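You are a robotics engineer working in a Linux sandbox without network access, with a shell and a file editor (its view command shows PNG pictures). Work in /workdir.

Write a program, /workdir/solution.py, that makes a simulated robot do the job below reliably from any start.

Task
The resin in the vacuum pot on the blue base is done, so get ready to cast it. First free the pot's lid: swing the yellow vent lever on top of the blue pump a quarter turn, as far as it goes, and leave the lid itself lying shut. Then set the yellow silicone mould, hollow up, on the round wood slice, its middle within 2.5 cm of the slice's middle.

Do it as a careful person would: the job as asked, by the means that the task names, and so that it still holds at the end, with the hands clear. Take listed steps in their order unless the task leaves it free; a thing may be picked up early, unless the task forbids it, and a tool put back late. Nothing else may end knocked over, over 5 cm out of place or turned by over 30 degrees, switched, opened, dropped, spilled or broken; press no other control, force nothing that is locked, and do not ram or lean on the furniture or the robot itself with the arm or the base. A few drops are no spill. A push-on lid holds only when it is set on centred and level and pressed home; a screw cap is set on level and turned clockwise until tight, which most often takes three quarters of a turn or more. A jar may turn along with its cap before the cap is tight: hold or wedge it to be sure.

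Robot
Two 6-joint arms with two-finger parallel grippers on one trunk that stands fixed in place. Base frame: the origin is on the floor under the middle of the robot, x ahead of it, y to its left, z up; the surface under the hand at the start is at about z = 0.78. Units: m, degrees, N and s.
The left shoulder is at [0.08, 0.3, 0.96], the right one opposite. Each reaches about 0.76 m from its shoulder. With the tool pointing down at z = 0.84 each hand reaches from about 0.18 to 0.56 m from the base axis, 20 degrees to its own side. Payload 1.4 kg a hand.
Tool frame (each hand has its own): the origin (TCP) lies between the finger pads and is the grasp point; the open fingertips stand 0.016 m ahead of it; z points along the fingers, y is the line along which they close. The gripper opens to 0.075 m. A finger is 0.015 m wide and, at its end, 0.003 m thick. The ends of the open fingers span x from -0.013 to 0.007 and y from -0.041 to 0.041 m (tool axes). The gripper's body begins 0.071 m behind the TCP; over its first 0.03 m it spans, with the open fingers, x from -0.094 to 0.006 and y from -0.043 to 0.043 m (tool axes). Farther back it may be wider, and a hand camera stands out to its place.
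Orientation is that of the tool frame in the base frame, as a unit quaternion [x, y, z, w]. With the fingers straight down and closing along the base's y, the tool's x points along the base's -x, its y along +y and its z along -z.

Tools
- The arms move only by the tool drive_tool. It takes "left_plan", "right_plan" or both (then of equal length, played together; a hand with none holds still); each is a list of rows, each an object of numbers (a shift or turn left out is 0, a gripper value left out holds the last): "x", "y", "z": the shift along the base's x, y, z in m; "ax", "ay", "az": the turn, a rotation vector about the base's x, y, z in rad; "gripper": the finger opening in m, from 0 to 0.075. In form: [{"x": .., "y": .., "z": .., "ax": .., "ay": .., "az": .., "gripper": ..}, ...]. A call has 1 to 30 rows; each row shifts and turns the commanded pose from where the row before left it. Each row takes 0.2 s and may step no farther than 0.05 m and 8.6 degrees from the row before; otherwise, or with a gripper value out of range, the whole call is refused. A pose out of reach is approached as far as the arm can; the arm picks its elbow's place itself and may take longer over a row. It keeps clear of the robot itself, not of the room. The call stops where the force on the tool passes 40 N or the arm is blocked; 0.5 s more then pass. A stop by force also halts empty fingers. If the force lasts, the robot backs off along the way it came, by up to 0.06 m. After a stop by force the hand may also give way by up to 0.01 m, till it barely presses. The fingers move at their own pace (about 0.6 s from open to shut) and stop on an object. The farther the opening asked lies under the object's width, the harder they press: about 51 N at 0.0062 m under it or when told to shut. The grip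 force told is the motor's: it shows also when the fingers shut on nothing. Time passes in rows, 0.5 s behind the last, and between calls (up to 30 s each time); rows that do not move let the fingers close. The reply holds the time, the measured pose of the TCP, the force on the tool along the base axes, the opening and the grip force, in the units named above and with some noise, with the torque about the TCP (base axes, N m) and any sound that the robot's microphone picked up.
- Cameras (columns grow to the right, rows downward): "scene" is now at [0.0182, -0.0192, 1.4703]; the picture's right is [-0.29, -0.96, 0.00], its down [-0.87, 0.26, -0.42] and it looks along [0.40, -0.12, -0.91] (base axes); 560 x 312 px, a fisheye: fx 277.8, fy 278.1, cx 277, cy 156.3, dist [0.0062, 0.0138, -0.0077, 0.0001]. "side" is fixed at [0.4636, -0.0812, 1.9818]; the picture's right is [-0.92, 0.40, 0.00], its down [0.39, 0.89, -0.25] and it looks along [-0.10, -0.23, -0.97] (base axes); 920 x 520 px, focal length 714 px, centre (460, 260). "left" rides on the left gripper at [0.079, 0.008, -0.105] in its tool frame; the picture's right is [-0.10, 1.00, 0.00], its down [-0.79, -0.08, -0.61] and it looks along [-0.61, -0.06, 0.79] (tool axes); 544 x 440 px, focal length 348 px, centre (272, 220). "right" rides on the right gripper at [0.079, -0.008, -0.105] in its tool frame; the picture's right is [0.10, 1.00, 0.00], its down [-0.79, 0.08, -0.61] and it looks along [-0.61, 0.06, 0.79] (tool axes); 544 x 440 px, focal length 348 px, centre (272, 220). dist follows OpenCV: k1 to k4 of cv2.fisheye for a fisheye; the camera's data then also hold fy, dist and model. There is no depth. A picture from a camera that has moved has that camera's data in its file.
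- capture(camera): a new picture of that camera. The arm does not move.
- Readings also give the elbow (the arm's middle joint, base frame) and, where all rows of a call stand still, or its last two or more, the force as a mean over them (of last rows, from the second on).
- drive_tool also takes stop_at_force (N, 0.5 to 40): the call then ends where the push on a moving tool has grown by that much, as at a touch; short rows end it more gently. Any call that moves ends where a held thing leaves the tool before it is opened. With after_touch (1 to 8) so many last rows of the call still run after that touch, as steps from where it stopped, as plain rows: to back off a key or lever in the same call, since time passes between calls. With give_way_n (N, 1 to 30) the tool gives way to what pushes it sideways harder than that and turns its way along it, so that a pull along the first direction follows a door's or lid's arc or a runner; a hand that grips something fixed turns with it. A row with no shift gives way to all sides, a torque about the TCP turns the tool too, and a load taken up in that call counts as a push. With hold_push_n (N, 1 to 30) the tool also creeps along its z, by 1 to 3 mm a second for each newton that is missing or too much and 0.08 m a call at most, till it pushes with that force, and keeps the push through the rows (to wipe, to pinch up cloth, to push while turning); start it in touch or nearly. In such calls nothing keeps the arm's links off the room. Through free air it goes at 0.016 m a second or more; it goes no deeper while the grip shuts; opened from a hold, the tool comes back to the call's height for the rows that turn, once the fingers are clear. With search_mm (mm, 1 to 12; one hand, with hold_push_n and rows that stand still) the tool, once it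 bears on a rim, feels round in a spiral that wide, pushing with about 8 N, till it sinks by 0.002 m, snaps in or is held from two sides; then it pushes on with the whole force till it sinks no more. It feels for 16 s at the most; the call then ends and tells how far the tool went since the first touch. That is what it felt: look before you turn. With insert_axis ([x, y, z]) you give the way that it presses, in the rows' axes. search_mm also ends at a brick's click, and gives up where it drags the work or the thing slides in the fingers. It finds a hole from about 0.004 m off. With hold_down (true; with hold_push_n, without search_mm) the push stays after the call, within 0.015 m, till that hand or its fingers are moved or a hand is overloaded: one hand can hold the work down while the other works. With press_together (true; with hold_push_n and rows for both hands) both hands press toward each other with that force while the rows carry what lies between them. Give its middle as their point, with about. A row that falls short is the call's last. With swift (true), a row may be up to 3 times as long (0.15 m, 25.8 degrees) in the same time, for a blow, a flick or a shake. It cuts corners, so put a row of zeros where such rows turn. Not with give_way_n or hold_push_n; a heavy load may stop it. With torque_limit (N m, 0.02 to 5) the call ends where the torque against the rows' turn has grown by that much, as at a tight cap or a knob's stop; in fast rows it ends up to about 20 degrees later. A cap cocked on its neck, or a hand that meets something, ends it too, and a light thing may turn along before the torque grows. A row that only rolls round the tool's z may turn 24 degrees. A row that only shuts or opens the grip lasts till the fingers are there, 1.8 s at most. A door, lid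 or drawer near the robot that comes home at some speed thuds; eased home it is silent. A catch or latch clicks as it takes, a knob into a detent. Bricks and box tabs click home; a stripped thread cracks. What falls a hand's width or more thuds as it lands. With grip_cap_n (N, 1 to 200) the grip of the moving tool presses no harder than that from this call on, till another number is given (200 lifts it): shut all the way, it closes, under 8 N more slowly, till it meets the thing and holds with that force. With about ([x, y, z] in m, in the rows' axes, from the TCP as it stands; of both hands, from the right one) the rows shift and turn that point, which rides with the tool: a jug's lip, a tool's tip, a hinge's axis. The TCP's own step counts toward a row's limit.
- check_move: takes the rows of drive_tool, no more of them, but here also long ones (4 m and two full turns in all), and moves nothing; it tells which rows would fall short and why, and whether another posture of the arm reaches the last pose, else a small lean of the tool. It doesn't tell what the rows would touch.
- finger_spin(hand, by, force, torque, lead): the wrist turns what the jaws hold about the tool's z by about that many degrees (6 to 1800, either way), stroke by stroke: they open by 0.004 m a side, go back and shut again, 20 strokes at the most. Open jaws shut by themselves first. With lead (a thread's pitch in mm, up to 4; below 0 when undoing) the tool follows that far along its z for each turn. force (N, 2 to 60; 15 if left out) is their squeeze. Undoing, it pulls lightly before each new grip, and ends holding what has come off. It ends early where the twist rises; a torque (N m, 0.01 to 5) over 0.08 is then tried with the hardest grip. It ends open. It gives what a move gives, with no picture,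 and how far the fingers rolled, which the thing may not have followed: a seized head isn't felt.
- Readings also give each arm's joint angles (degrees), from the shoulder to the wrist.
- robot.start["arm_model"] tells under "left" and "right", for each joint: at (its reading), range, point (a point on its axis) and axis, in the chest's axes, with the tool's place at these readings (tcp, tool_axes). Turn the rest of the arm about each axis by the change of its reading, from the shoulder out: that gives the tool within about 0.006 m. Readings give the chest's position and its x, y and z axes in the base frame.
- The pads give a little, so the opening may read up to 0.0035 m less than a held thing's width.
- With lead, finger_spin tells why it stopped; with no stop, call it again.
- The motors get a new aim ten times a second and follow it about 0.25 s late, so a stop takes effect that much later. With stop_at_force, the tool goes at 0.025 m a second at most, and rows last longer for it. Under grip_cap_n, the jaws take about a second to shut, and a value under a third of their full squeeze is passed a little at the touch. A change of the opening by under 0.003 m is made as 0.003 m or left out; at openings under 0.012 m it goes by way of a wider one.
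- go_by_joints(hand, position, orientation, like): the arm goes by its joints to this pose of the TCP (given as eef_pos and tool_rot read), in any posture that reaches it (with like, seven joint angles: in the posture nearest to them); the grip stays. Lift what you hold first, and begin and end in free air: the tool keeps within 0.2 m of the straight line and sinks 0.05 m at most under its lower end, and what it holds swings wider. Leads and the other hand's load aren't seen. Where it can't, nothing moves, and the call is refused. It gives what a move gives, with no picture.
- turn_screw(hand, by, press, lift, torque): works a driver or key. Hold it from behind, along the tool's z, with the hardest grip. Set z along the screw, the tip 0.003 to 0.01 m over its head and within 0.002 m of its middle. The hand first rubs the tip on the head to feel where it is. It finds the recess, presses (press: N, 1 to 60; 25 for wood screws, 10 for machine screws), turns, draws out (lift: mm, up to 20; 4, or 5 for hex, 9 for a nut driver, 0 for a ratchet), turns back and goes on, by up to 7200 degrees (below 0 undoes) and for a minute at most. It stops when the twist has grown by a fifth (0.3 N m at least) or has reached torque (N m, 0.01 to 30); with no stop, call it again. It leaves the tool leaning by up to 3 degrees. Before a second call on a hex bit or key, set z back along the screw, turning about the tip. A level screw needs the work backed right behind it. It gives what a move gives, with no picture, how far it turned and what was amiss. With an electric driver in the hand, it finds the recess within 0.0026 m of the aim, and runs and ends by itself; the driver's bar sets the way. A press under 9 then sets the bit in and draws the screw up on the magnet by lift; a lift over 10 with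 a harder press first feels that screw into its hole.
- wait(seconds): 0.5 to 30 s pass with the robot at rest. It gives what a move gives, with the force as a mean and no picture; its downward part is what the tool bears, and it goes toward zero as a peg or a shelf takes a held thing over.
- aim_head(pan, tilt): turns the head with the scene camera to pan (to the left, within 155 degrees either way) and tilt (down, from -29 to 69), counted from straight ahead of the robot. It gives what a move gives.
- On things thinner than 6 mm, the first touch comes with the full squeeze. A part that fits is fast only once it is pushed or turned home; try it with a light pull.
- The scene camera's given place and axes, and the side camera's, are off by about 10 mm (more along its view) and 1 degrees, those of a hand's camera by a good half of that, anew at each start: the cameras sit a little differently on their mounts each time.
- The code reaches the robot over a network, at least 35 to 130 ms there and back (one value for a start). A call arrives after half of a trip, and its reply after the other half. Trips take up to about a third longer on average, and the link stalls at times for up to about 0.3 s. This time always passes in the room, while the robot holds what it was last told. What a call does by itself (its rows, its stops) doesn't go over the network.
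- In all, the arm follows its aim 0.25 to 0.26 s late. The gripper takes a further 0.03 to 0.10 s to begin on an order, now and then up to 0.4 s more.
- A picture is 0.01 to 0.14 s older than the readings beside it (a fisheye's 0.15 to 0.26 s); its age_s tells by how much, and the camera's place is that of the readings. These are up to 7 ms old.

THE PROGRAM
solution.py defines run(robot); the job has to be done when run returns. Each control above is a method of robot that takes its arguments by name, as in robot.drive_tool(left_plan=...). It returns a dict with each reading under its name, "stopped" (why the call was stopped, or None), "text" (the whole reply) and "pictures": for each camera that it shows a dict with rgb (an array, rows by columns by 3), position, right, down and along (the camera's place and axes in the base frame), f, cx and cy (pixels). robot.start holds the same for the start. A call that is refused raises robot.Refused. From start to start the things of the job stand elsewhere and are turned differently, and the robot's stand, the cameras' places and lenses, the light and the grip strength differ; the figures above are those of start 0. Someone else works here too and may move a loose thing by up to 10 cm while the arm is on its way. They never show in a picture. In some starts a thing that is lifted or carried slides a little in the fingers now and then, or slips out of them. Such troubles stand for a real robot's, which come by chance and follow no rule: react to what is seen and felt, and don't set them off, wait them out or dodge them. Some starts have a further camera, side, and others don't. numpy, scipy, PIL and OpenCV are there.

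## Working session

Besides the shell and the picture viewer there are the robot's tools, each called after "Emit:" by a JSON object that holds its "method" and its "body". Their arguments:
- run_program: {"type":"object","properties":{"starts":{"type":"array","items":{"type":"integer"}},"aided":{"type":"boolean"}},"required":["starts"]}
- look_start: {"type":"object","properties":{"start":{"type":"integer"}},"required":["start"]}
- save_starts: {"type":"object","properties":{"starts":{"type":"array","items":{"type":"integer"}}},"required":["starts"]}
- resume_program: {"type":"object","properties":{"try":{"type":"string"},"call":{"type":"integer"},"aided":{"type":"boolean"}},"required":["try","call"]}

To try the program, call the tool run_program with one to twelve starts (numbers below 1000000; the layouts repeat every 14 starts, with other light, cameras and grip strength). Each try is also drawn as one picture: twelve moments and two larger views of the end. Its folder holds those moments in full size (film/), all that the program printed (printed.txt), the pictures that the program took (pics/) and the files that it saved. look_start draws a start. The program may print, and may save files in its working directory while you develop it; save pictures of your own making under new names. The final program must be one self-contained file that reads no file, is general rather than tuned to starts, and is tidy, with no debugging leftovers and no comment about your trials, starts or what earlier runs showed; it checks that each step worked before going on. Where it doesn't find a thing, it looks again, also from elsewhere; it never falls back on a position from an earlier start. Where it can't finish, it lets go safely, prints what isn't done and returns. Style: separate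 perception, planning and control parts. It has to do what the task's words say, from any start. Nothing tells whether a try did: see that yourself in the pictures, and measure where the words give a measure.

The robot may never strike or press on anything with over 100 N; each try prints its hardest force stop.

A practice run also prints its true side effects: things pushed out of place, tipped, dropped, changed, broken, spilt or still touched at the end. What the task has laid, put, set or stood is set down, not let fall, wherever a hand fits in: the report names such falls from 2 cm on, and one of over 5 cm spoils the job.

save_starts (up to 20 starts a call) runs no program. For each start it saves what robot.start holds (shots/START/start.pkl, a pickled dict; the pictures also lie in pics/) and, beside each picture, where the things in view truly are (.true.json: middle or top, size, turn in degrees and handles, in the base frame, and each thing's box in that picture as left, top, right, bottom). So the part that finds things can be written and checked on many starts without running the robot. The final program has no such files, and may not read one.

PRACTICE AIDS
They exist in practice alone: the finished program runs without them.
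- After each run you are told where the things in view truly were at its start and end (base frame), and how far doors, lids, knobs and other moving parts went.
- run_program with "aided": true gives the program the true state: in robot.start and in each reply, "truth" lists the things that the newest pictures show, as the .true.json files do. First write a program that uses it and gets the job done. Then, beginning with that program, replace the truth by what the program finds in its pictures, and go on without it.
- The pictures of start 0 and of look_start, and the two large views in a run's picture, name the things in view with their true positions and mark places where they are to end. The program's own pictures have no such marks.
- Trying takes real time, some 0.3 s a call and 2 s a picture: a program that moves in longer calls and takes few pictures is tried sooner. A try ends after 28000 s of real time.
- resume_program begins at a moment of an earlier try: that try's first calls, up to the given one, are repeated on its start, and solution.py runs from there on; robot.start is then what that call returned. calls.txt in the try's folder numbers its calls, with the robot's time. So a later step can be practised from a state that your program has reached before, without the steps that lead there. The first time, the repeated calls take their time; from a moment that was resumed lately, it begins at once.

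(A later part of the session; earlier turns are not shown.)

Emit:
{"method": "run_program", "body": {"starts": [100,101,102,103,104,105,106,107,108,109,110,111], "aided": true}}

```text
start 100: the program ran to its end; ended at 137 s after 110 calls; force stops 0; side effects: none; picture: runs/026_start100/film.png
truly, at the start (base frame, m): vent valve middle [0.534, -0.598, 0.959], turned to 0.0 degrees (shut 0.0, open 90.0); yellow silicone mould middle [0.299, -0.016, 0.788], turned 121.0 degrees; large wood slice face top [0.363, -0.168, 0.794], turned -155.0 degrees; rusty nail middle [0.166, -0.778, 0.785], turned -90.0 degrees; kitchen scale tare button middle [0.238, -0.457, 0.799], slid to -0.0 (shut 0.0, open 0.002); dry piece of bark middle [0.137, -0.827, 0.786], turned -135.0 degrees; compass middle [0.044, -0.799, 0.79], turned -118.0 degrees; big rusty nail middle [0.003, -0.752, 0.786], turned 79.0 degrees; kitchen scale middle [0.338, -0.475, 0.789], turned -133.0 degrees; wooden stirring stick middle [0.309, -0.914, 0.784], turned -49.0 degrees; wooden stirring stick middle [0.296, -0.928, 0.784], turned -44.0 degrees; vacuum pump switch middle [0.5, -0.54, 0.838], turned to -14.0 degrees (shut -14.0, open 14.0); wooden stirring stick middle [0.282, -0.941, 0.784], turned -39.0 degrees; foam brush middle [0.025, -0.95, 0.79], turned -166.0 degrees; resin-wet nail middle [-0.082, -0.882, 0.792], turned 46.0 degrees; resin-coated bark middle [-0.068, -0.896, 0.787], turned -135.0 degrees
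truly, at the end (base frame, m): vent valve middle [0.534, -0.573, 0.959], turned to 90.0 degrees (shut 0.0, open 90.0); yellow silicone mould middle [0.36, -0.171, 0.802], turned 30.0 degrees; large wood slice face top [0.361, -0.17, 0.794], turned -156.0 degrees; kitchen scale tare button middle [0.238, -0.457, 0.799], slid to -0.0 (shut 0.0, open 0.002); rusty nail middle [0.122, -0.73, 0.785], turned -118.0 degrees; big rusty nail middle [0.052, -0.733, 0.786], turned -142.0 degrees; kitchen scale middle [0.338, -0.475, 0.789], turned -133.0 degrees; rusty nail middle [0.166, -0.778, 0.785], turned -90.0 degrees; rusty nail middle [0.031, -0.759, 0.785], turned -11.0 degrees; big rusty nail middle [0.003, -0.752, 0.786], turned 79.0 degrees; rusty nail middle [0.034, -0.789, 0.785], turned -162.0 degrees; compass needle middle [0.042, -0.798, 0.792], turned to 0.0 degrees (shut 0.0, open 360.0); compass middle [0.044, -0.799, 0.79], turned -118.0 degrees; dry piece of bark middle [0.137, -0.827, 0.786], turned -135.0 degrees; vacuum pump switch middle [0.5, -0.54, 0.838], turned to -14.0 degrees (shut -14.0, open 14.0); work lamp arm middle [0.262, -0.917, 1.198], turned to 0.0 degrees (shut 0.0, open -75.0)
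truly, parts that move: vent valve turns from 0 (shut) to 90 (open) degrees: 0 at the start, 0 to 90 on the way, 90 at the end; kitchen scale tare button slides from 0 (shut) to 2 (open) mm: -0 at the start, -0 to -0 on the way, -0 at the end; vacuum pump switch turns from -14 (shut) to 14 (open) degrees: -14 at the start, -14 to -14 on the way, -14 at the end; degasser lid turns from 0 (shut) to 100 (open) degrees: -0 at the start, -0 to -0 on the way, -0 at the end; work lamp arm turns from 0 (shut) to -75 (open) degrees: 0 at the start, 0 to 0 on the way, 0 at the end; work lamp switch turns from -14 (shut) to 14 (open) degrees: 14 at the start, 14 to 14 on the way, 14 at the end; vacuum gauge needle turns from 0 (shut) to 275 (open) degrees: -0 at the start, -0 to -0 on the way, -0 at the end; compass needle turns from 0 (shut) to 360 (open) degrees: 0 at the start, 0 to 0 on the way, 0 at the end
Done: the pot is vented and the mould lies on the slice.

start 101: the program ran to its end; ended at 117 s after 92 calls; force stops 0; side effects: none; picture: runs/026_start101/film.png
truly, at the start (base frame, m): vent valve middle [0.75, 0.005, 0.959], turned to 0.0 degrees (shut 0.0, open 90.0); yellow silicone mould middle [0.23, 0.075, 0.788], turned 70.0 degrees; large wood slice face top [0.247, 0.209, 0.794], turned -96.0 degrees; kitchen scale tare button middle [0.441, -0.152, 0.799], slid to -0.0 (shut 0.0, open 0.002); big rusty nail middle [0.506, -0.432, 0.786], turned -97.0 degrees; rusty nail middle [0.553, -0.38, 0.785], turned -73.0 degrees; rough wood slice middle [0.247, 0.209, 0.787], turned -46.0 degrees; rusty nail middle [0.508, -0.465, 0.785], turned 34.0 degrees; big rusty nail middle [0.484, -0.479, 0.786], turned 124.0 degrees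; rusty nail middle [0.532, -0.484, 0.785], turned -117.0 degrees; rusty nail middle [0.618, -0.383, 0.785], turned -45.0 degrees; compass middle [0.546, -0.484, 0.79], turned -73.0 degrees; kitchen scale middle [0.525, -0.094, 0.789], turned -88.0 degrees; dry piece of bark middle [0.631, -0.438, 0.786], turned -90.0 degrees; resin-coated bark middle [0.536, -0.632, 0.787], turned -90.0 degrees; foam brush middle [0.639, -0.604, 0.79], turned -121.0 degrees
truly, at the end (base frame, m): vent valve middle [0.733, 0.022, 0.959], turned to 90.0 degrees (shut 0.0, open 90.0); yellow silicone mould middle [0.247, 0.208, 0.802], turned 140.0 degrees; large wood slice face top [0.247, 0.209, 0.794], turned -96.0 degrees; rough wood slice middle [0.247, 0.209, 0.787], turned -46.0 degrees; kitchen scale tare button middle [0.441, -0.152, 0.799], slid to -0.0 (shut 0.0, open 0.002); big rusty nail middle [0.506, -0.432, 0.786], turned -97.0 degrees; rusty nail middle [0.553, -0.38, 0.785], turned -73.0 degrees; big rusty nail middle [0.484, -0.479, 0.786], turned 124.0 degrees; rusty nail middle [0.508, -0.465, 0.785], turned 34.0 degrees; rusty nail middle [0.532, -0.484, 0.785], turned -117.0 degrees; compass needle middle [0.544, -0.485, 0.792], turned to 0.0 degrees (shut 0.0, open 360.0); compass middle [0.546, -0.484, 0.79], turned -73.0 degrees; kitchen scale middle [0.525, -0.094, 0.789], turned -88.0 degrees; rusty nail middle [0.618, -0.383, 0.785], turned -45.0 degrees; dry piece of bark middle [0.631, -0.438, 0.786], turned -90.0 degrees; resin-coated bark middle [0.536, -0.632, 0.787], turned -90.0 degrees
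truly, parts that move: vent valve turns from 0 (shut) to 90 (open) degrees: 0 at the start, 0 to 90 on the way, 90 at the end; kitchen scale tare button slides from 0 (shut) to 2 (open) mm: -0 at the start, -0 to -0 on the way, -0 at the end; vacuum pump switch turns from -14 (shut) to 14 (open) degrees: -14 at the start, -14 to -14 on the way, -14 at the end; degasser lid turns from 0 (shut) to 100 (open) degrees: -0 at the start, -0 to -0 on the way, -0 at the end; work lamp arm turns from 0 (shut) to -75 (open) degrees: 0 at the start, 0 to 0 on the way, 0 at the end; vacuum gauge needle turns from 0 (shut) to 275 (open) degrees: -0 at the start, -0 to -0 on the way, -0 at the end; work lamp switch turns from -14 (shut) to 14 (open) degrees: 14 at the start, 14 to 14 on the way, 14 at the end; compass needle turns from 0 (shut) to 360 (open) degrees: 0 at the start, 0 to 0 on the way, 0 at the end
Done: the pot is vented and the mould lies on the slice.

start 102: the program ran to its end; ended at 140 s after 99 calls; force stops 0; side effects: none; picture: runs/026_start102/film.png
truly, at the start (base frame, m): vent valve middle [0.75, 0.005, 0.959], turned to 0.0 degrees (shut 0.0, open 90.0); yellow silicone mould middle [0.333, 0.123, 0.788], turned 78.0 degrees; large wood slice face top [0.527, 0.14, 0.794], turned -140.0 degrees; big rusty nail middle [0.506, -0.432, 0.786], turned -97.0 degrees; rusty nail middle [0.553, -0.38, 0.785], turned -73.0 degrees; rusty nail middle [0.508, -0.465, 0.785], turned 34.0 degrees; big rusty nail middle [0.484, -0.479, 0.786], turned 124.0 degrees; rough wood slice middle [0.527, 0.14, 0.787], turned -90.0 degrees; kitchen scale tare button middle [0.608, -0.218, 0.799], slid to -0.0 (shut 0.0, open 0.002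); rusty nail middle [0.532, -0.484, 0.785], turned -117.0 degrees; compass needle middle [0.544, -0.485, 0.792], turned to 0.0 degrees (shut 0.0, open 360.0); compass middle [0.546, -0.484, 0.79], turned -73.0 degrees; rusty nail middle [0.618, -0.383, 0.785], turned -45.0 degrees; dry piece of bark middle [0.631, -0.438, 0.786], turned -90.0 degrees; kitchen scale middle [0.692, -0.16, 0.789], turned -88.0 degrees; resin-wet nail middle [0.52, -0.629, 0.792], turned -90.0 degrees
truly, at the end (base frame, m): vent valve middle [0.733, 0.022, 0.959], turned to 90.0 degrees (shut 0.0, open 90.0); yellow silicone mould middle [0.527, 0.138, 0.802], turned -172.0 degrees; large wood slice face top [0.527, 0.14, 0.794], turned -140.0 degrees; big rusty nail middle [0.506, -0.432, 0.786], turned -97.0 degrees; rusty nail middle [0.553, -0.38, 0.785], turned -73.0 degrees; big rusty nail middle [0.484, -0.479, 0.786], turned 124.0 degrees; rusty nail middle [0.508, -0.465, 0.785], turned 34.0 degrees; rough wood slice middle [0.527, 0.14, 0.787], turned -90.0 degrees; rusty nail middle [0.532, -0.484, 0.785], turned -117.0 degrees; kitchen scale tare button middle [0.608, -0.218, 0.799], slid to -0.0 (shut 0.0, open 0.002); compass needle middle [0.544, -0.485, 0.792], turned to 0.0 degrees (shut 0.0, open 360.0); compass middle [0.546, -0.484, 0.79], turned -73.0 degrees; rusty nail middle [0.618, -0.383, 0.785], turned -45.0 degrees; dry piece of bark middle [0.631, -0.438, 0.786], turned -90.0 degrees; resin-wet nail middle [0.52, -0.629, 0.792], turned -90.0 degrees; resin-wet nail middle [0.515, -0.631, 0.792], turned 91.0 degrees
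truly, parts that move: vent valve turns from 0 (shut) to 90 (open) degrees: 0 at the start, 0 to 90 on the way, 90 at the end; kitchen scale tare button slides from 0 (shut) to 2 (open) mm: -0 at the start, -0 to -0 on the way, -0 at the end; compass needle turns from 0 (shut) to 360 (open) degrees: 0 at the start, 0 to 0 on the way, 0 at the end; vacuum pump switch turns from -14 (shut) to 14 (open) degrees: -14 at the start, -14 to -14 on the way, -14 at the end; degasser lid turns from 0 (shut) to 100 (open) degrees: -0 at the start, -0 to -0 on the way, -0 at the end; work lamp arm turns from 0 (shut) to -75 (open) degrees: 0 at the start, 0 to 0 on the way, 0 at the end; vacuum gauge needle turns from 0 (shut) to 275 (open) degrees: -0 at the start, -0 to -0 on the way, -0 at the end; work lamp switch turns from -14 (shut) to 14 (open) degrees: 14 at the start, 14 to 14 on the way, 14 at the end
Setback: the mould lies where the hand must stand differently.
Done: the pot is vented and the mould lies on the slice.

start 103: the program ran to its end; ended at 119 s after 99 calls; force stops 0; side effects: none; picture: runs/026_start103/film.png
truly, at the start (base frame, m): vent valve middle [0.75, 0.005, 0.959], turned to 0.0 degrees (shut 0.0, open 90.0); yellow silicone mould middle [0.323, 0.018, 0.788], turned -161.0 degrees; large wood slice face top [0.393, 0.15, 0.794], turned 127.0 degrees; rough wood slice middle [0.393, 0.15, 0.787], turned 177.0 degrees; kitchen scale tare button middle [0.538, -0.218, 0.799], slid to -0.0 (shut 0.0, open 0.002); big rusty nail middle [0.506, -0.432, 0.786], turned -97.0 degrees; rusty nail middle [0.553, -0.38, 0.785], turned -73.0 degrees; rusty nail middle [0.508, -0.465, 0.785], turned 34.0 degrees; big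 rusty nail middle [0.484, -0.479, 0.786], turned 124.0 degrees; rusty nail middle [0.532, -0.484, 0.785], turned -117.0 degrees; compass needle middle [0.544, -0.485, 0.792], turned to 0.0 degrees (shut 0.0, open 360.0); compass middle [0.546, -0.484, 0.79], turned -73.0 degrees; rusty nail middle [0.618, -0.383, 0.785], turned -45.0 degrees; kitchen scale middle [0.622, -0.16, 0.789], turned -88.0 degrees; dry piece of bark middle [0.631, -0.438, 0.786], turned -90.0 degrees; resin-coated bark middle [0.536, -0.632, 0.787], turned -90.0 degrees
truly, at the end (base frame, m): vent valve middle [0.733, 0.022, 0.959], turned to 90.0 degrees (shut 0.0, open 90.0); yellow silicone mould middle [0.392, 0.155, 0.802], turned -157.0 degrees; large wood slice face top [0.393, 0.15, 0.794], turned 127.0 degrees; rough wood slice middle [0.393, 0.15, 0.787], turned 177.0 degrees; kitchen scale tare button middle [0.538, -0.218, 0.799], slid to -0.0 (shut 0.0, open 0.002); big rusty nail middle [0.506, -0.432, 0.786], turned -97.0 degrees; rusty nail middle [0.553, -0.38, 0.785], turned -73.0 degrees; big rusty nail middle [0.484, -0.479, 0.786], turned 124.0 degrees; rusty nail middle [0.508, -0.465, 0.785], turned 34.0 degrees; rusty nail middle [0.532, -0.484, 0.785], turned -117.0 degrees; compass needle middle [0.544, -0.485, 0.792], turned to 0.0 degrees (shut 0.0, open 360.0); compass middle [0.546, -0.484, 0.79], turned -73.0 degrees; rusty nail middle [0.618, -0.383, 0.785], turned -45.0 degrees; kitchen scale middle [0.622, -0.16, 0.789], turned -88.0 degrees; dry piece of bark middle [0.631, -0.438, 0.786], turned -90.0 degrees; resin-coated bark middle [0.536, -0.632, 0.787], turned -90.0 degrees
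truly, parts that move: vent valve turns from 0 (shut) to 90 (open) degrees: 0 at the start, 0 to 90 on the way, 90 at the end; kitchen scale tare button slides from 0 (shut) to 2 (open) mm: -0 at the start, -0 to -0 on the way, -0 at the end; compass needle turns from 0 (shut) to 360 (open) degrees: 0 at the start, 0 to 0 on the way, 0 at the end; vacuum pump switch turns from -14 (shut) to 14 (open) degrees: -14 at the start, -14 to -14 on the way, -14 at the end; degasser lid turns from 0 (shut) to 100 (open) degrees: -0 at the start, -0 to -0 on the way, -0 at the end; work lamp arm turns from 0 (shut) to -75 (open) degrees: 0 at the start, 0 to 0 on the way, 0 at the end; vacuum gauge needle turns from 0 (shut) to 275 (open) degrees: -0 at the start, -0 to -0 on the way, -0 at the end; work lamp switch turns from -14 (shut) to 14 (open) degrees: 14 at the start, 14 to 14 on the way, 14 at the end
Done: the pot is vented and the mould lies on the slice.

start 104: the program ran to its end; ended at 114 s after 87 calls; force stops 0; side effects: none; picture: runs/026_start104/film.png
truly, at the start (base frame, m): vent valve middle [0.75, 0.005, 0.959], turned to 0.0 degrees (shut 0.0, open 90.0); yellow silicone mould middle [0.261, 0.126, 0.788], turned 102.0 degrees; large wood slice face top [0.391, 0.081, 0.794], turned 141.0 degrees; kitchen scale tare button middle [0.441, -0.164, 0.799], slid to -0.0 (shut 0.0, open 0.002); big rusty nail middle [0.506, -0.432, 0.786], turned -97.0 degrees; rusty nail middle [0.553, -0.38, 0.785], turned -73.0 degrees; rusty nail middle [0.508, -0.465, 0.785], turned 34.0 degrees; big rusty nail middle [0.484, -0.479, 0.786], turned 124.0 degrees; rough wood slice middle [0.391, 0.081, 0.787], turned -169.0 degrees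; rusty nail middle [0.532, -0.484, 0.785], turned -117.0 degrees; kitchen scale middle [0.525, -0.106, 0.789], turned -88.0 degrees; rusty nail middle [0.618, -0.383, 0.785], turned -45.0 degrees; compass needle middle [0.544, -0.485, 0.792], turned to 0.0 degrees (shut 0.0, open 360.0); compass middle [0.546, -0.484, 0.79], turned -73.0 degrees; dry piece of bark middle [0.631, -0.438, 0.786], turned -90.0 degrees; resin-wet nail middle [0.52, -0.629, 0.792], turned -90.0 degrees
truly, at the end (base frame, m): vent valve middle [0.733, 0.022, 0.959], turned to 90.0 degrees (shut 0.0, open 90.0); yellow silicone mould middle [0.395, 0.08, 0.802], turned 161.0 degrees; large wood slice face top [0.391, 0.081, 0.794], turned 141.0 degrees; kitchen scale tare button middle [0.441, -0.164, 0.799], slid to -0.0 (shut 0.0, open 0.002); big rusty nail middle [0.506, -0.432, 0.786], turned -97.0 degrees; rough wood slice middle [0.391, 0.081, 0.787], turned -169.0 degrees; rusty nail middle [0.553, -0.38, 0.785], turned -73.0 degrees; big rusty nail middle [0.484, -0.479, 0.786], turned 124.0 degrees; rusty nail middle [0.508, -0.465, 0.785], turned 34.0 degrees; kitchen scale middle [0.525, -0.106, 0.789], turned -88.0 degrees; rusty nail middle [0.532, -0.484, 0.785], turned -117.0 degrees; compass needle middle [0.544, -0.485, 0.792], turned to 0.0 degrees (shut 0.0, open 360.0); compass middle [0.546, -0.484, 0.79], turned -73.0 degrees; rusty nail middle [0.618, -0.383, 0.785], turned -45.0 degrees; dry piece of bark middle [0.631, -0.438, 0.786], turned -90.0 degrees; resin-wet nail middle [0.52, -0.629, 0.792], turned -90.0 degrees
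truly, parts that move: vent valve turns from 0 (shut) to 90 (open) degrees: 0 at the start, 0 to 90 on the way, 90 at the end; kitchen scale tare button slides from 0 (shut) to 2 (open) mm: -0 at the start, -0 to -0 on the way, -0 at the end; compass needle turns from 0 (shut) to 360 (open) degrees: 0 at the start, 0 to 0 on the way, 0 at the end; vacuum pump switch turns from -14 (shut) to 14 (open) degrees: -14 at the start, -14 to -14 on the way, -14 at the end; degasser lid turns from 0 (shut) to 100 (open) degrees: -0 at the start, -0 to -0 on the way, -0 at the end; work lamp arm turns from 0 (shut) to -75 (open) degrees: 0 at the start, 0 to 0 on the way, 0 at the end; vacuum gauge needle turns from 0 (shut) to 275 (open) degrees: -0 at the start, -0 to -0 on the way, -0 at the end; work lamp switch turns from -14 (shut) to 14 (open) degrees: 14 at the start, 14 to 14 on the way, 14 at the end
Done: the pot is vented and the mould lies on the slice.

start 105: the program ran to its end; ended at 122 s after 93 calls; force stops 0; side effects: none; picture: runs/026_start105/film.png
truly, at the start (base frame, m): vent valve middle [0.569, -0.562, 0.959], turned to 0.0 degrees (shut 0.0, open 90.0); yellow silicone mould middle [0.255, -0.141, 0.788], turned -124.0 degrees; large wood slice face top [0.42, -0.194, 0.794], turned -50.0 degrees; rusty nail middle [0.157, -0.695, 0.785], turned -118.0 degrees; kitchen scale tare button middle [0.245, -0.553, 0.799], slid to -0.0 (shut 0.0, open 0.002); rusty nail middle [0.202, -0.742, 0.785], turned -90.0 degrees; dry piece of bark middle [0.172, -0.792, 0.786], turned -135.0 degrees; kitchen scale middle [0.345, -0.571, 0.789], turned -133.0 degrees; compass middle [0.08, -0.764, 0.79], turned -118.0 degrees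; big rusty nail middle [0.039, -0.717, 0.786], turned 79.0 degrees; wooden stirring stick middle [0.344, -0.879, 0.784], turned -49.0 degrees; foam brush middle [0.06, -0.915, 0.79], turned -166.0 degrees; wooden stirring stick middle [0.331, -0.892, 0.784], turned -44.0 degrees; wooden stirring stick middle [0.317, -0.906, 0.784], turned -39.0 degrees; resin-coated bark middle [-0.033, -0.861, 0.787], turned -135.0 degrees; vacuum pump switch middle [0.535, -0.504, 0.838], turned to -14.0 degrees (shut -14.0, open 14.0)
truly, at the end (base frame, m): vent valve middle [0.569, -0.538, 0.959], turned to 90.0 degrees (shut 0.0, open 90.0); yellow silicone mould middle [0.415, -0.195, 0.802], turned -164.0 degrees; large wood slice face top [0.414, -0.195, 0.794], turned -52.0 degrees; kitchen scale tare button middle [0.245, -0.553, 0.799], slid to -0.0 (shut 0.0, open 0.002); rusty nail middle [0.157, -0.695, 0.785], turned -118.0 degrees; big rusty nail middle [0.088, -0.698, 0.786], turned -142.0 degrees; kitchen scale middle [0.345, -0.571, 0.789], turned -133.0 degrees; rusty nail middle [0.202, -0.742, 0.785], turned -90.0 degrees; rusty nail middle [0.066, -0.723, 0.785], turned -11.0 degrees; big rusty nail middle [0.039, -0.717, 0.786], turned 79.0 degrees; rusty nail middle [0.07, -0.754, 0.785], turned -162.0 degrees; compass needle middle [0.078, -0.763, 0.792], turned to 0.0 degrees (shut 0.0, open 360.0); compass middle [0.08, -0.764, 0.79], turned -118.0 degrees; dry piece of bark middle [0.172, -0.792, 0.786], turned -135.0 degrees; work lamp arm middle [0.297, -0.882, 1.198], turned to 0.0 degrees (shut 0.0, open -75.0); vacuum pump switch middle [0.535, -0.504, 0.838], turned to -14.0 degrees (shut -14.0, open 14.0)
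truly, parts that move: vent valve turns from 0 (shut) to 90 (open) degrees: 0 at the start, 0 to 90 on the way, 90 at the end; kitchen scale tare button slides from 0 (shut) to 2 (open) mm: -0 at the start, -0 to -0 on the way, -0 at the end; vacuum pump switch turns from -14 (shut) to 14 (open) degrees: -14 at the start, -14 to -14 on the way, -14 at the end; degasser lid turns from 0 (shut) to 100 (open) degrees: -0 at the start, -0 to -0 on the way, -0 at the end; work lamp arm turns from 0 (shut) to -75 (open) degrees: 0 at the start, 0 to 0 on the way, 0 at the end; work lamp switch turns from -14 (shut) to 14 (open) degrees: 14 at the start, 14 to 14 on the way, 14 at the end; compass needle turns from 0 (shut) to 360 (open) degrees: 0 at the start, 0 to 0 on the way, 0 at the end
Done: the pot is vented and the mould lies on the slice.

start 106: the program ran to its end; ended at 107 s after 89 calls; force stops 0; side effects: none; picture: runs/026_start106/film.png
truly, at the start (base frame, m): vent valve middle [0.75, 0.005, 0.959], turned to 0.0 degrees (shut 0.0, open 90.0); yellow silicone mould middle [0.362, 0.184, 0.788], turned -111.0 degrees; large wood slice face top [0.548, 0.14, 0.794], turned -140.0 degrees; big rusty nail middle [0.506, -0.432, 0.786], turned -97.0 degrees; rusty nail middle [0.553, -0.38, 0.785], turned -73.0 degrees; rusty nail middle [0.508, -0.465, 0.785], turned 34.0 degrees; big rusty nail middle [0.484, -0.479, 0.786], turned 124.0 degrees; rough wood slice middle [0.548, 0.14, 0.787], turned -90.0 degrees; rusty nail middle [0.532, -0.484, 0.785], turned -117.0 degrees; rusty nail middle [0.618, -0.383, 0.785], turned -45.0 degrees; compass needle middle [0.544, -0.485, 0.792], turned to 0.0 degrees (shut 0.0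, open 360.0); compass middle [0.546, -0.484, 0.79], turned -73.0 degrees; kitchen scale tare button middle [0.629, -0.218, 0.799], slid to -0.0 (shut 0.0, open 0.002); dry piece of bark middle [0.631, -0.438, 0.786], turned -90.0 degrees; kitchen scale middle [0.713, -0.16, 0.789], turned -88.0 degrees; resin-wet nail middle [0.52, -0.629, 0.792], turned -90.0 degrees
truly, at the end (base frame, m): vent valve middle [0.733, 0.022, 0.959], turned to 90.0 degrees (shut 0.0, open 90.0); yellow silicone mould middle [0.543, 0.145, 0.802], turned -111.0 degrees; large wood slice face top [0.548, 0.14, 0.794], turned -140.0 degrees; big rusty nail middle [0.506, -0.432, 0.786], turned -97.0 degrees; rusty nail middle [0.553, -0.38, 0.785], turned -73.0 degrees; big rusty nail middle [0.484, -0.479, 0.786], turned 124.0 degrees; rusty nail middle [0.508, -0.465, 0.785], turned 34.0 degrees; rough wood slice middle [0.548, 0.14, 0.787], turned -90.0 degrees; rusty nail middle [0.532, -0.484, 0.785], turned -117.0 degrees; compass needle middle [0.544, -0.485, 0.792], turned to 0.0 degrees (shut 0.0, open 360.0); compass middle [0.546, -0.484, 0.79], turned -73.0 degrees; rusty nail middle [0.618, -0.383, 0.785], turned -45.0 degrees; kitchen scale tare button middle [0.629, -0.218, 0.799], slid to -0.0 (shut 0.0, open 0.002); dry piece of bark middle [0.631, -0.438, 0.786], turned -90.0 degrees; resin-wet nail middle [0.52, -0.629, 0.792], turned -90.0 degrees; resin-wet nail middle [0.515, -0.631, 0.792], turned 91.0 degrees
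truly, parts that move: vent valve turns from 0 (shut) to 90 (open) degrees: 0 at the start, 0 to 90 on the way, 90 at the end; compass needle turns from 0 (shut) to 360 (open) degrees: 0 at the start, 0 to 0 on the way, 0 at the end; kitchen scale tare button slides from 0 (shut) to 2 (open) mm: -0 at the start, -0 to -0 on the way, -0 at the end; vacuum pump switch turns from -14 (shut) to 14 (open) degrees: -14 at the start, -14 to -14 on the way, -14 at the end; degasser lid turns from 0 (shut) to 100 (open) degrees: -0 at the start, -0 to -0 on the way, -0 at the end; work lamp arm turns from 0 (shut) to -75 (open) degrees: 0 at the start, 0 to 0 on the way, 0 at the end; vacuum gauge needle turns from 0 (shut) to 275 (open) degrees: -0 at the start, -0 to -0 on the way, -0 at the end; work lamp switch turns from -14 (shut) to 14 (open) degrees: 14 at the start, 14 to 14 on the way, 14 at the end
Done: the pot is vented and the mould lies on the slice.

start 107: the program ran to its end; ended at 111 s after 86 calls; force stops 0; side effects: none; picture: runs/026_start107/film.png
truly, at the start (base frame, m): vent valve middle [0.534, -0.527, 0.959], turned to 0.0 degrees (shut 0.0, open 90.0); yellow silicone mould middle [0.288, 0.034, 0.788], turned 133.0 degrees; large wood slice face top [0.4, -0.156, 0.794], turned -8.0 degrees; rusty nail middle [0.122, -0.659, 0.785], turned -118.0 degrees; rusty nail middle [0.166, -0.707, 0.785], turned -90.0 degrees; kitchen scale tare button middle [0.198, -0.506, 0.799], slid to -0.0 (shut 0.0, open 0.002); dry piece of bark middle [0.137, -0.756, 0.786], turned -135.0 degrees; big rusty nail middle [0.052, -0.663, 0.786], turned -142.0 degrees; kitchen scale middle [0.298, -0.525, 0.789], turned -133.0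 degrees; rusty nail middle [0.031, -0.688, 0.785], turned -11.0 degrees; compass middle [0.044, -0.729, 0.79], turned -118.0 degrees; rusty nail middle [0.034, -0.719, 0.785], turned -162.0 degrees; big rusty nail middle [0.003, -0.681, 0.786], turned 79.0 degrees; wooden stirring stick middle [0.309, -0.844, 0.784], turned -49.0 degrees; wooden stirring stick middle [0.296, -0.857, 0.784], turned -44.0 degrees; wooden stirring stick middle [0.282, -0.87, 0.784], turned -39.0 degrees
truly, at the end (base frame, m): vent valve middle [0.534, -0.503, 0.959], turned to 90.0 degrees (shut 0.0, open 90.0); yellow silicone mould middle [0.399, -0.156, 0.802], turned 133.0 degrees; large wood slice face top [0.4, -0.156, 0.794], turned -8.0 degrees; rusty nail middle [0.122, -0.659, 0.785], turned -118.0 degrees; kitchen scale middle [0.298, -0.525, 0.789], turned -133.0 degrees; rusty nail middle [0.166, -0.707, 0.785], turned -90.0 degrees; rusty nail middle [0.031, -0.688, 0.785], turned -11.0 degrees; dry piece of bark middle [0.137, -0.756, 0.786], turned -135.0 degrees; compass needle middle [0.042, -0.728, 0.792], turned to 0.0 degrees (shut 0.0, open 360.0); compass middle [0.044, -0.729, 0.79], turned -118.0 degrees; big rusty nail middle [0.003, -0.681, 0.786], turned 79.0 degrees; rusty nail middle [0.034, -0.719, 0.785], turned -162.0 degrees; work lamp arm middle [0.262, -0.847, 1.198], turned to 0.0 degrees (shut 0.0, open -75.0); wooden stirring stick middle [0.309, -0.844, 0.784], turned -49.0 degrees; wooden stirring stick middle [0.296, -0.857, 0.784], turned -44.0 degrees; foam brush middle [0.025, -0.879, 0.79], turned -166.0 degrees
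truly, parts that move: vent valve turns from 0 (shut) to 90 (open) degrees: 0 at the start, 0 to 90 on the way, 90 at the end; kitchen scale tare button slides from 0 (shut) to 2 (open) mm: -0 at the start, -0 to -0 on the way, -0 at the end; degasser lid turns from 0 (shut) to 100 (open) degrees: -0 at the start, -0 to -0 on the way, -0 at the end; work lamp arm turns from 0 (shut) to -75 (open) degrees: 0 at the start, 0 to 0 on the way, 0 at the end; work lamp switch turns from -14 (shut) to 14 (open) degrees: 14 at the start, 14 to 14 on the way, 14 at the end; vacuum gauge needle turns from 0 (shut) to 275 (open) degrees: -0 at the start, -0 to -0 on the way, -0 at the end; vacuum pump switch turns from -14 (shut) to 14 (open) degrees: -14 at the start, -14 to -14 on the way, -14 at the end; compass needle turns from 0 (shut) to 360 (open) degrees: 0 at the start, 0 to 0 on the way, 0 at the end
Done: the pot is vented and the mould lies on the slice.

start 108: the program ran to its end; ended at 126 s after 98 calls; force stops 0; side effects: none; picture: runs/026_start108/film.png
truly, at the start (base frame, m): vent valve middle [0.75, 0.055, 0.959], turned to 0.0 degrees (shut 0.0, open 90.0); yellow silicone mould middle [0.231, 0.275, 0.788], turned -137.0 degrees; large wood slice face top [0.394, 0.23, 0.794], turned -148.0 degrees; rough wood slice middle [0.394, 0.23, 0.787], turned -98.0 degrees; big rusty nail middle [0.506, -0.382, 0.786], turned -97.0 degrees; rusty nail middle [0.553, -0.33, 0.785], turned -73.0 degrees; big rusty nail middle [0.484, -0.429, 0.786], turned 124.0 degrees; rusty nail middle [0.508, -0.415, 0.785], turned 34.0 degrees; rusty nail middle [0.618, -0.333, 0.785], turned -45.0 degrees; kitchen scale tare button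 middle [0.441, -0.073, 0.799], slid to -0.0 (shut 0.0, open 0.002); dry piece of bark middle [0.631, -0.388, 0.786], turned -90.0 degrees; kitchen scale middle [0.525, -0.015, 0.789], turned -88.0 degrees; resin-coated bark middle [0.536, -0.582, 0.787], turned -90.0 degrees; foam brush middle [0.639, -0.554, 0.79], turned -121.0 degrees; vacuum pump switch middle [0.685, 0.072, 0.838], turned to -14.0 degrees (shut -14.0, open 14.0); plastic cup middle [0.8, 0.232, 0.871], turned -90.0 degrees
truly, at the end (base frame, m): vent valve middle [0.733, 0.072, 0.959], turned to 90.0 degrees (shut 0.0, open 90.0); yellow silicone mould middle [0.387, 0.228, 0.802], turned 164.0 degrees; large wood slice face top [0.385, 0.226, 0.794], turned -148.0 degrees; rough wood slice middle [0.385, 0.226, 0.787], turned -98.0 degrees; big rusty nail middle [0.506, -0.382, 0.786], turned -97.0 degrees; big rusty nail middle [0.484, -0.429, 0.786], turned 124.0 degrees; rusty nail middle [0.508, -0.415, 0.785], turned 34.0 degrees; rusty nail middle [0.553, -0.33, 0.785], turned -73.0 degrees; kitchen scale tare button middle [0.441, -0.073, 0.799], slid to -0.0 (shut 0.0, open 0.002); rusty nail middle [0.532, -0.434, 0.785], turned -117.0 degrees; compass middle [0.546, -0.434, 0.79], turned -73.0 degrees; rusty nail middle [0.618, -0.333, 0.785], turned -45.0 degrees; dry piece of bark middle [0.631, -0.388, 0.786], turned -90.0 degrees; resin-wet nail middle [0.52, -0.579, 0.792], turned -90.0 degrees; resin-wet nail middle [0.515, -0.581, 0.792], turned 91.0 degrees; kitchen scale middle [0.525, -0.015, 0.789], turned -88.0 degrees
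truly, parts that move: vent valve turns from 0 (shut) to 90 (open) degrees: 0 at the start, 0 to 90 on the way, 90 at the end; kitchen scale tare button slides from 0 (shut) to 2 (open) mm: -0 at the start, -0 to -0 on the way, -0 at the end; vacuum pump switch turns from -14 (shut) to 14 (open) degrees: -14 at the start, -14 to -14 on the way, -14 at the end; degasser lid turns from 0 (shut) to 100 (open) degrees: -0 at the start, -0 to -0 on the way, -0 at the end; work lamp arm turns from 0 (shut) to -75 (open) degrees: 0 at the start, 0 to 0 on the way, 0 at the end; vacuum gauge needle turns from 0 (shut) to 275 (open) degrees: -0 at the start, -0 to -0 on the way, -0 at the end
Done: the pot is vented and the mould lies on the slice.

start 109: the program ran to its end; ended at 126 s after 97 calls; force stops 0; side effects: none; picture: runs/026_start109/film.png
truly, at the start (base frame, m): vent valve middle [0.534, -0.598, 0.959], turned to 0.0 degrees (shut 0.0, open 90.0); yellow silicone mould middle [0.235, -0.183, 0.788], turned 152.0 degrees; large wood slice face top [0.359, -0.261, 0.794], turned -130.0 degrees; kitchen scale tare button middle [0.196, -0.575, 0.799], slid to -0.0 (shut 0.0, open 0.002); kitchen scale middle [0.296, -0.593, 0.789], turned -133.0 degrees; rusty nail middle [0.166, -0.778, 0.785], turned -90.0 degrees; big rusty nail middle [0.052, -0.733, 0.786], turned -142.0 degrees; dry piece of bark middle [0.137, -0.827, 0.786], turned -135.0 degrees; compass middle [0.044, -0.799, 0.79], turned -118.0 degrees; wooden stirring stick middle [0.309, -0.914, 0.784], turned -49.0 degrees; vacuum pump switch middle [0.5, -0.54, 0.838], turned to -14.0 degrees (shut -14.0, open 14.0); wooden stirring stick middle [0.296,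 -0.928, 0.784], turned -44.0 degrees; foam brush middle [0.025, -0.95, 0.79], turned -166.0 degrees; resin-coated bark middle [-0.068, -0.896, 0.787], turned -135.0 degrees; dry piece of bark middle [0.223, -1.001, 0.787], turned -121.0 degrees; rough wood slice middle [0.359, -0.261, 0.787], turned -80.0 degrees
truly, at the end (base frame, m): vent valve middle [0.534, -0.573, 0.959], turned to 90.0 degrees (shut 0.0, open 90.0); yellow silicone mould middle [0.361, -0.253, 0.802], turned -168.0 degrees; large wood slice face top [0.359, -0.261, 0.794], turned -130.0 degrees; kitchen scale tare button middle [0.196, -0.575, 0.799], slid to -0.0 (shut 0.0, open 0.002); kitchen scale middle [0.296, -0.593, 0.789], turned -133.0 degrees; rusty nail middle [0.122, -0.73, 0.785], turned -118.0 degrees; big rusty nail middle [0.052, -0.733, 0.786], turned -142.0 degrees; rusty nail middle [0.166, -0.778, 0.785], turned -90.0 degrees; rusty nail middle [0.031, -0.759, 0.785], turned -11.0 degrees; big rusty nail middle [0.003, -0.752, 0.786], turned 79.0 degrees; rusty nail middle [0.034, -0.789, 0.785], turned -162.0 degrees; compass needle middle [0.042, -0.798, 0.792], turned to 0.0 degrees (shut 0.0, open 360.0); compass middle [0.044, -0.799, 0.79], turned -118.0 degrees; dry piece of bark middle [0.137, -0.827, 0.786], turned -135.0 degrees; vacuum pump switch middle [0.5, -0.54, 0.838], turned to -14.0 degrees (shut -14.0, open 14.0); work lamp arm middle [0.262, -0.917, 1.198], turned to 0.0 degrees (shut 0.0, open -75.0)
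truly, parts that move: vent valve turns from 0 (shut) to 90 (open) degrees: 0 at the start, 0 to 90 on the way, 90 at the end; kitchen scale tare button slides from 0 (shut) to 2 (open) mm: -0 at the start, -0 to -0 on the way, -0 at the end; vacuum pump switch turns from -14 (shut) to 14 (open) degrees: -14 at the start, -14 to -14 on the way, -14 at the end; degasser lid turns from 0 (shut) to 100 (open) degrees: -0 at the start, -0 to -0 on the way, -0 at the end; work lamp arm turns from 0 (shut) to -75 (open) degrees: 0 at the start, 0 to 0 on the way, 0 at the end; work lamp switch turns from -14 (shut) to 14 (open) degrees: 14 at the start, 14 to 14 on the way, 14 at the end; vacuum gauge needle turns from 0 (shut) to 275 (open) degrees: -0 at the start, -0 to -0 on the way, -0 at the end; compass needle turns from 0 (shut) to 360 (open) degrees: 0 at the start, 0 to 0 on the way, 0 at the end
Done: the pot is vented and the mould lies on the slice.

start 110: the program ran to its end; ended at 135 s after 113 calls; force stops 0; side effects: none; picture: runs/026_start110/film.png
truly, at the start (base frame, m): vent valve middle [0.75, 0.055, 0.959], turned to 0.0 degrees (shut 0.0, open 90.0); yellow silicone mould middle [0.302, 0.163, 0.788], turned 162.0 degrees; large wood slice face top [0.415, 0.19, 0.794], turned -140.0 degrees; rough wood slice middle [0.415, 0.19, 0.787], turned -90.0 degrees; big rusty nail middle [0.506, -0.382, 0.786], turned -97.0 degrees; kitchen scale tare button middle [0.496, -0.168, 0.799], slid to -0.0 (shut 0.0, open 0.002); rusty nail middle [0.553, -0.33, 0.785], turned -73.0 degrees; big rusty nail middle [0.484, -0.429, 0.786], turned 124.0 degrees; rusty nail middle [0.508, -0.415, 0.785], turned 34.0 degrees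; rusty nail middle [0.532, -0.434, 0.785], turned -117.0 degrees; compass middle [0.546, -0.434, 0.79], turned -73.0 degrees; rusty nail middle [0.618, -0.333, 0.785], turned -45.0 degrees; dry piece of bark middle [0.631, -0.388, 0.786], turned -90.0 degrees; kitchen scale middle [0.58, -0.11, 0.789], turned -88.0 degrees; resin-coated bark middle [0.536, -0.582, 0.787], turned -90.0 degrees; foam brush middle [0.639, -0.554, 0.79], turned -121.0 degrees
truly, at the end (base frame, m): vent valve middle [0.733, 0.072, 0.959], turned to 90.0 degrees (shut 0.0, open 90.0); yellow silicone mould middle [0.417, 0.19, 0.802], turned 132.0 degrees; large wood slice face top [0.415, 0.19, 0.794], turned -140.0 degrees; rough wood slice middle [0.415, 0.19, 0.787], turned -90.0 degrees; big rusty nail middle [0.506, -0.382, 0.786], turned -97.0 degrees; kitchen scale tare button middle [0.496, -0.168, 0.799], slid to -0.0 (shut 0.0, open 0.002); big rusty nail middle [0.484, -0.429, 0.786], turned 124.0 degrees; rusty nail middle [0.508, -0.415, 0.785], turned 34.0 degrees; rusty nail middle [0.553, -0.33, 0.785], turned -73.0 degrees; rusty nail middle [0.532, -0.434, 0.785], turned -117.0 degrees; compass needle middle [0.544, -0.435, 0.792], turned to 0.0 degrees (shut 0.0, open 360.0); compass middle [0.546, -0.434, 0.79], turned -73.0 degrees; rusty nail middle [0.618, -0.333, 0.785], turned -45.0 degrees; kitchen scale middle [0.58, -0.11, 0.789], turned -88.0 degrees; dry piece of bark middle [0.631, -0.388, 0.786], turned -90.0 degrees; resin-wet nail middle [0.52, -0.579, 0.792], turned -90.0 degrees
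truly, parts that move: vent valve turns from 0 (shut) to 90 (open) degrees: 0 at the start, 0 to 90 on the way, 90 at the end; kitchen scale tare button slides from 0 (shut) to 2 (open) mm: -0 at the start, -0 to -0 on the way, -0 at the end; vacuum pump switch turns from -14 (shut) to 14 (open) degrees: -14 at the start, -14 to -14 on the way, -14 at the end; degasser lid turns from 0 (shut) to 100 (open) degrees: -0 at the start, -0 to -0 on the way, -0 at the end; work lamp arm turns from 0 (shut) to -75 (open) degrees: 0 at the start, 0 to 0 on the way, 0 at the end; vacuum gauge needle turns from 0 (shut) to 275 (open) degrees: -0 at the start, -0 to -0 on the way, -0 at the end; work lamp switch turns from -14 (shut) to 14 (open) degrees: 14 at the start, 14 to 14 on the way, 14 at the end; compass needle turns from 0 (shut) to 360 (open) degrees: 0 at the start, 0 to 0 on the way, 0 at the end
Done: the pot is vented and the mould lies on the slice.

start 111: the program ran to its end; ended at 110 s after 89 calls; force stops 0; side effects: none; picture: runs/026_start111/film.png
truly, at the start (base frame, m): vent valve middle [0.605, -0.527, 0.959], turned to 0.0 degrees (shut 0.0, open 90.0); yellow silicone mould middle [0.475, -0.044, 0.788], turned 99.0 degrees; large wood slice face top [0.356, -0.121, 0.794], turned 108.0 degrees; rusty nail middle [0.193, -0.659, 0.785], turned -118.0 degrees; big rusty nail middle [0.123, -0.663, 0.786], turned -142.0 degrees; rusty nail middle [0.237, -0.707, 0.785], turned -90.0 degrees; compass middle [0.115, -0.729, 0.79], turned -118.0 degrees; kitchen scale tare button middle [0.252, -0.49, 0.799], slid to -0.0 (shut 0.0, open 0.002); dry piece of bark middle [0.207, -0.756, 0.786], turned -135.0 degrees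; kitchen scale middle [0.353, -0.508, 0.789], turned -133.0 degrees; foam brush middle [0.096, -0.879, 0.79], turned -166.0 degrees; resin-coated bark middle [0.003, -0.825, 0.787], turned -135.0 degrees; wooden stirring stick middle [0.38, -0.844, 0.784], turned -49.0 degrees; wooden stirring stick middle [-0.05, -0.893, 0.784], turned -147.0 degrees; vacuum pump switch middle [0.571, -0.469, 0.838], turned to -14.0 degrees (shut -14.0, open 14.0); work lamp arm middle [0.333, -0.847, 1.198], turned to 0.0 degrees (shut 0.0, open -75.0)
truly, at the end (base frame, m): vent valve middle [0.605, -0.503, 0.959], turned to 90.0 degrees (shut 0.0, open 90.0); yellow silicone mould middle [0.356, -0.117, 0.802], turned 101.0 degrees; large wood slice face top [0.355, -0.113, 0.794], turned 108.0 degrees; kitchen scale tare button middle [0.252, -0.49, 0.799], slid to -0.0 (shut 0.0, open 0.002); rusty nail middle [0.193, -0.659, 0.785], turned -118.0 degrees; big rusty nail middle [0.123, -0.663, 0.786], turned -142.0 degrees; rusty nail middle [0.102, -0.688, 0.785], turned -11.0 degrees; big rusty nail middle [0.074, -0.681, 0.786], turned 79.0 degrees; rusty nail middle [0.237, -0.707, 0.785], turned -90.0 degrees; compass needle middle [0.113, -0.728, 0.792], turned to 0.0 degrees (shut 0.0, open 360.0); rusty nail middle [0.105, -0.719, 0.785], turned -162.0 degrees; compass middle [0.115, -0.729, 0.79], turned -118.0 degrees; kitchen scale middle [0.353, -0.508, 0.789], turned -133.0 degrees; dry piece of bark middle [0.207, -0.756, 0.786], turned -135.0 degrees; resin-wet nail middle [-0.006, -0.812, 0.792], turned -135.0 degrees; resin-wet nail middle [-0.011, -0.811, 0.792], turned 46.0 degrees
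truly, parts that move: vent valve turns from 0 (shut) to 90 (open) degrees: 0 at the start, 0 to 90 on the way, 90 at the end; kitchen scale tare button slides from 0 (shut) to 2 (open) mm: -0 at the start, -0 to -0 on the way, -0 at the end; vacuum pump switch turns from -14 (shut) to 14 (open) degrees: -14 at the start, -14 to -14 on the way, -14 at the end; work lamp arm turns from 0 (shut) to -75 (open) degrees: 0 at the start, 0 to 0 on the way, 0 at the end; degasser lid turns from 0 (shut) to 100 (open) degrees: -0 at the start, -0 to -0 on the way, -0 at the end; work lamp switch turns from -14 (shut) to 14 (open) degrees: 14 at the start, 14 to 14 on the way, 14 at the end; vacuum gauge needle turns from 0 (shut) to 275 (open) degrees: -0 at the start, -0 to -0 on the way, -0 at the end; compass needle turns from 0 (shut) to 360 (open) degrees: 0 at the start, 0 to 0 on the way, 0 at the end
Done: the pot is vented and the mould lies on the slice.
```

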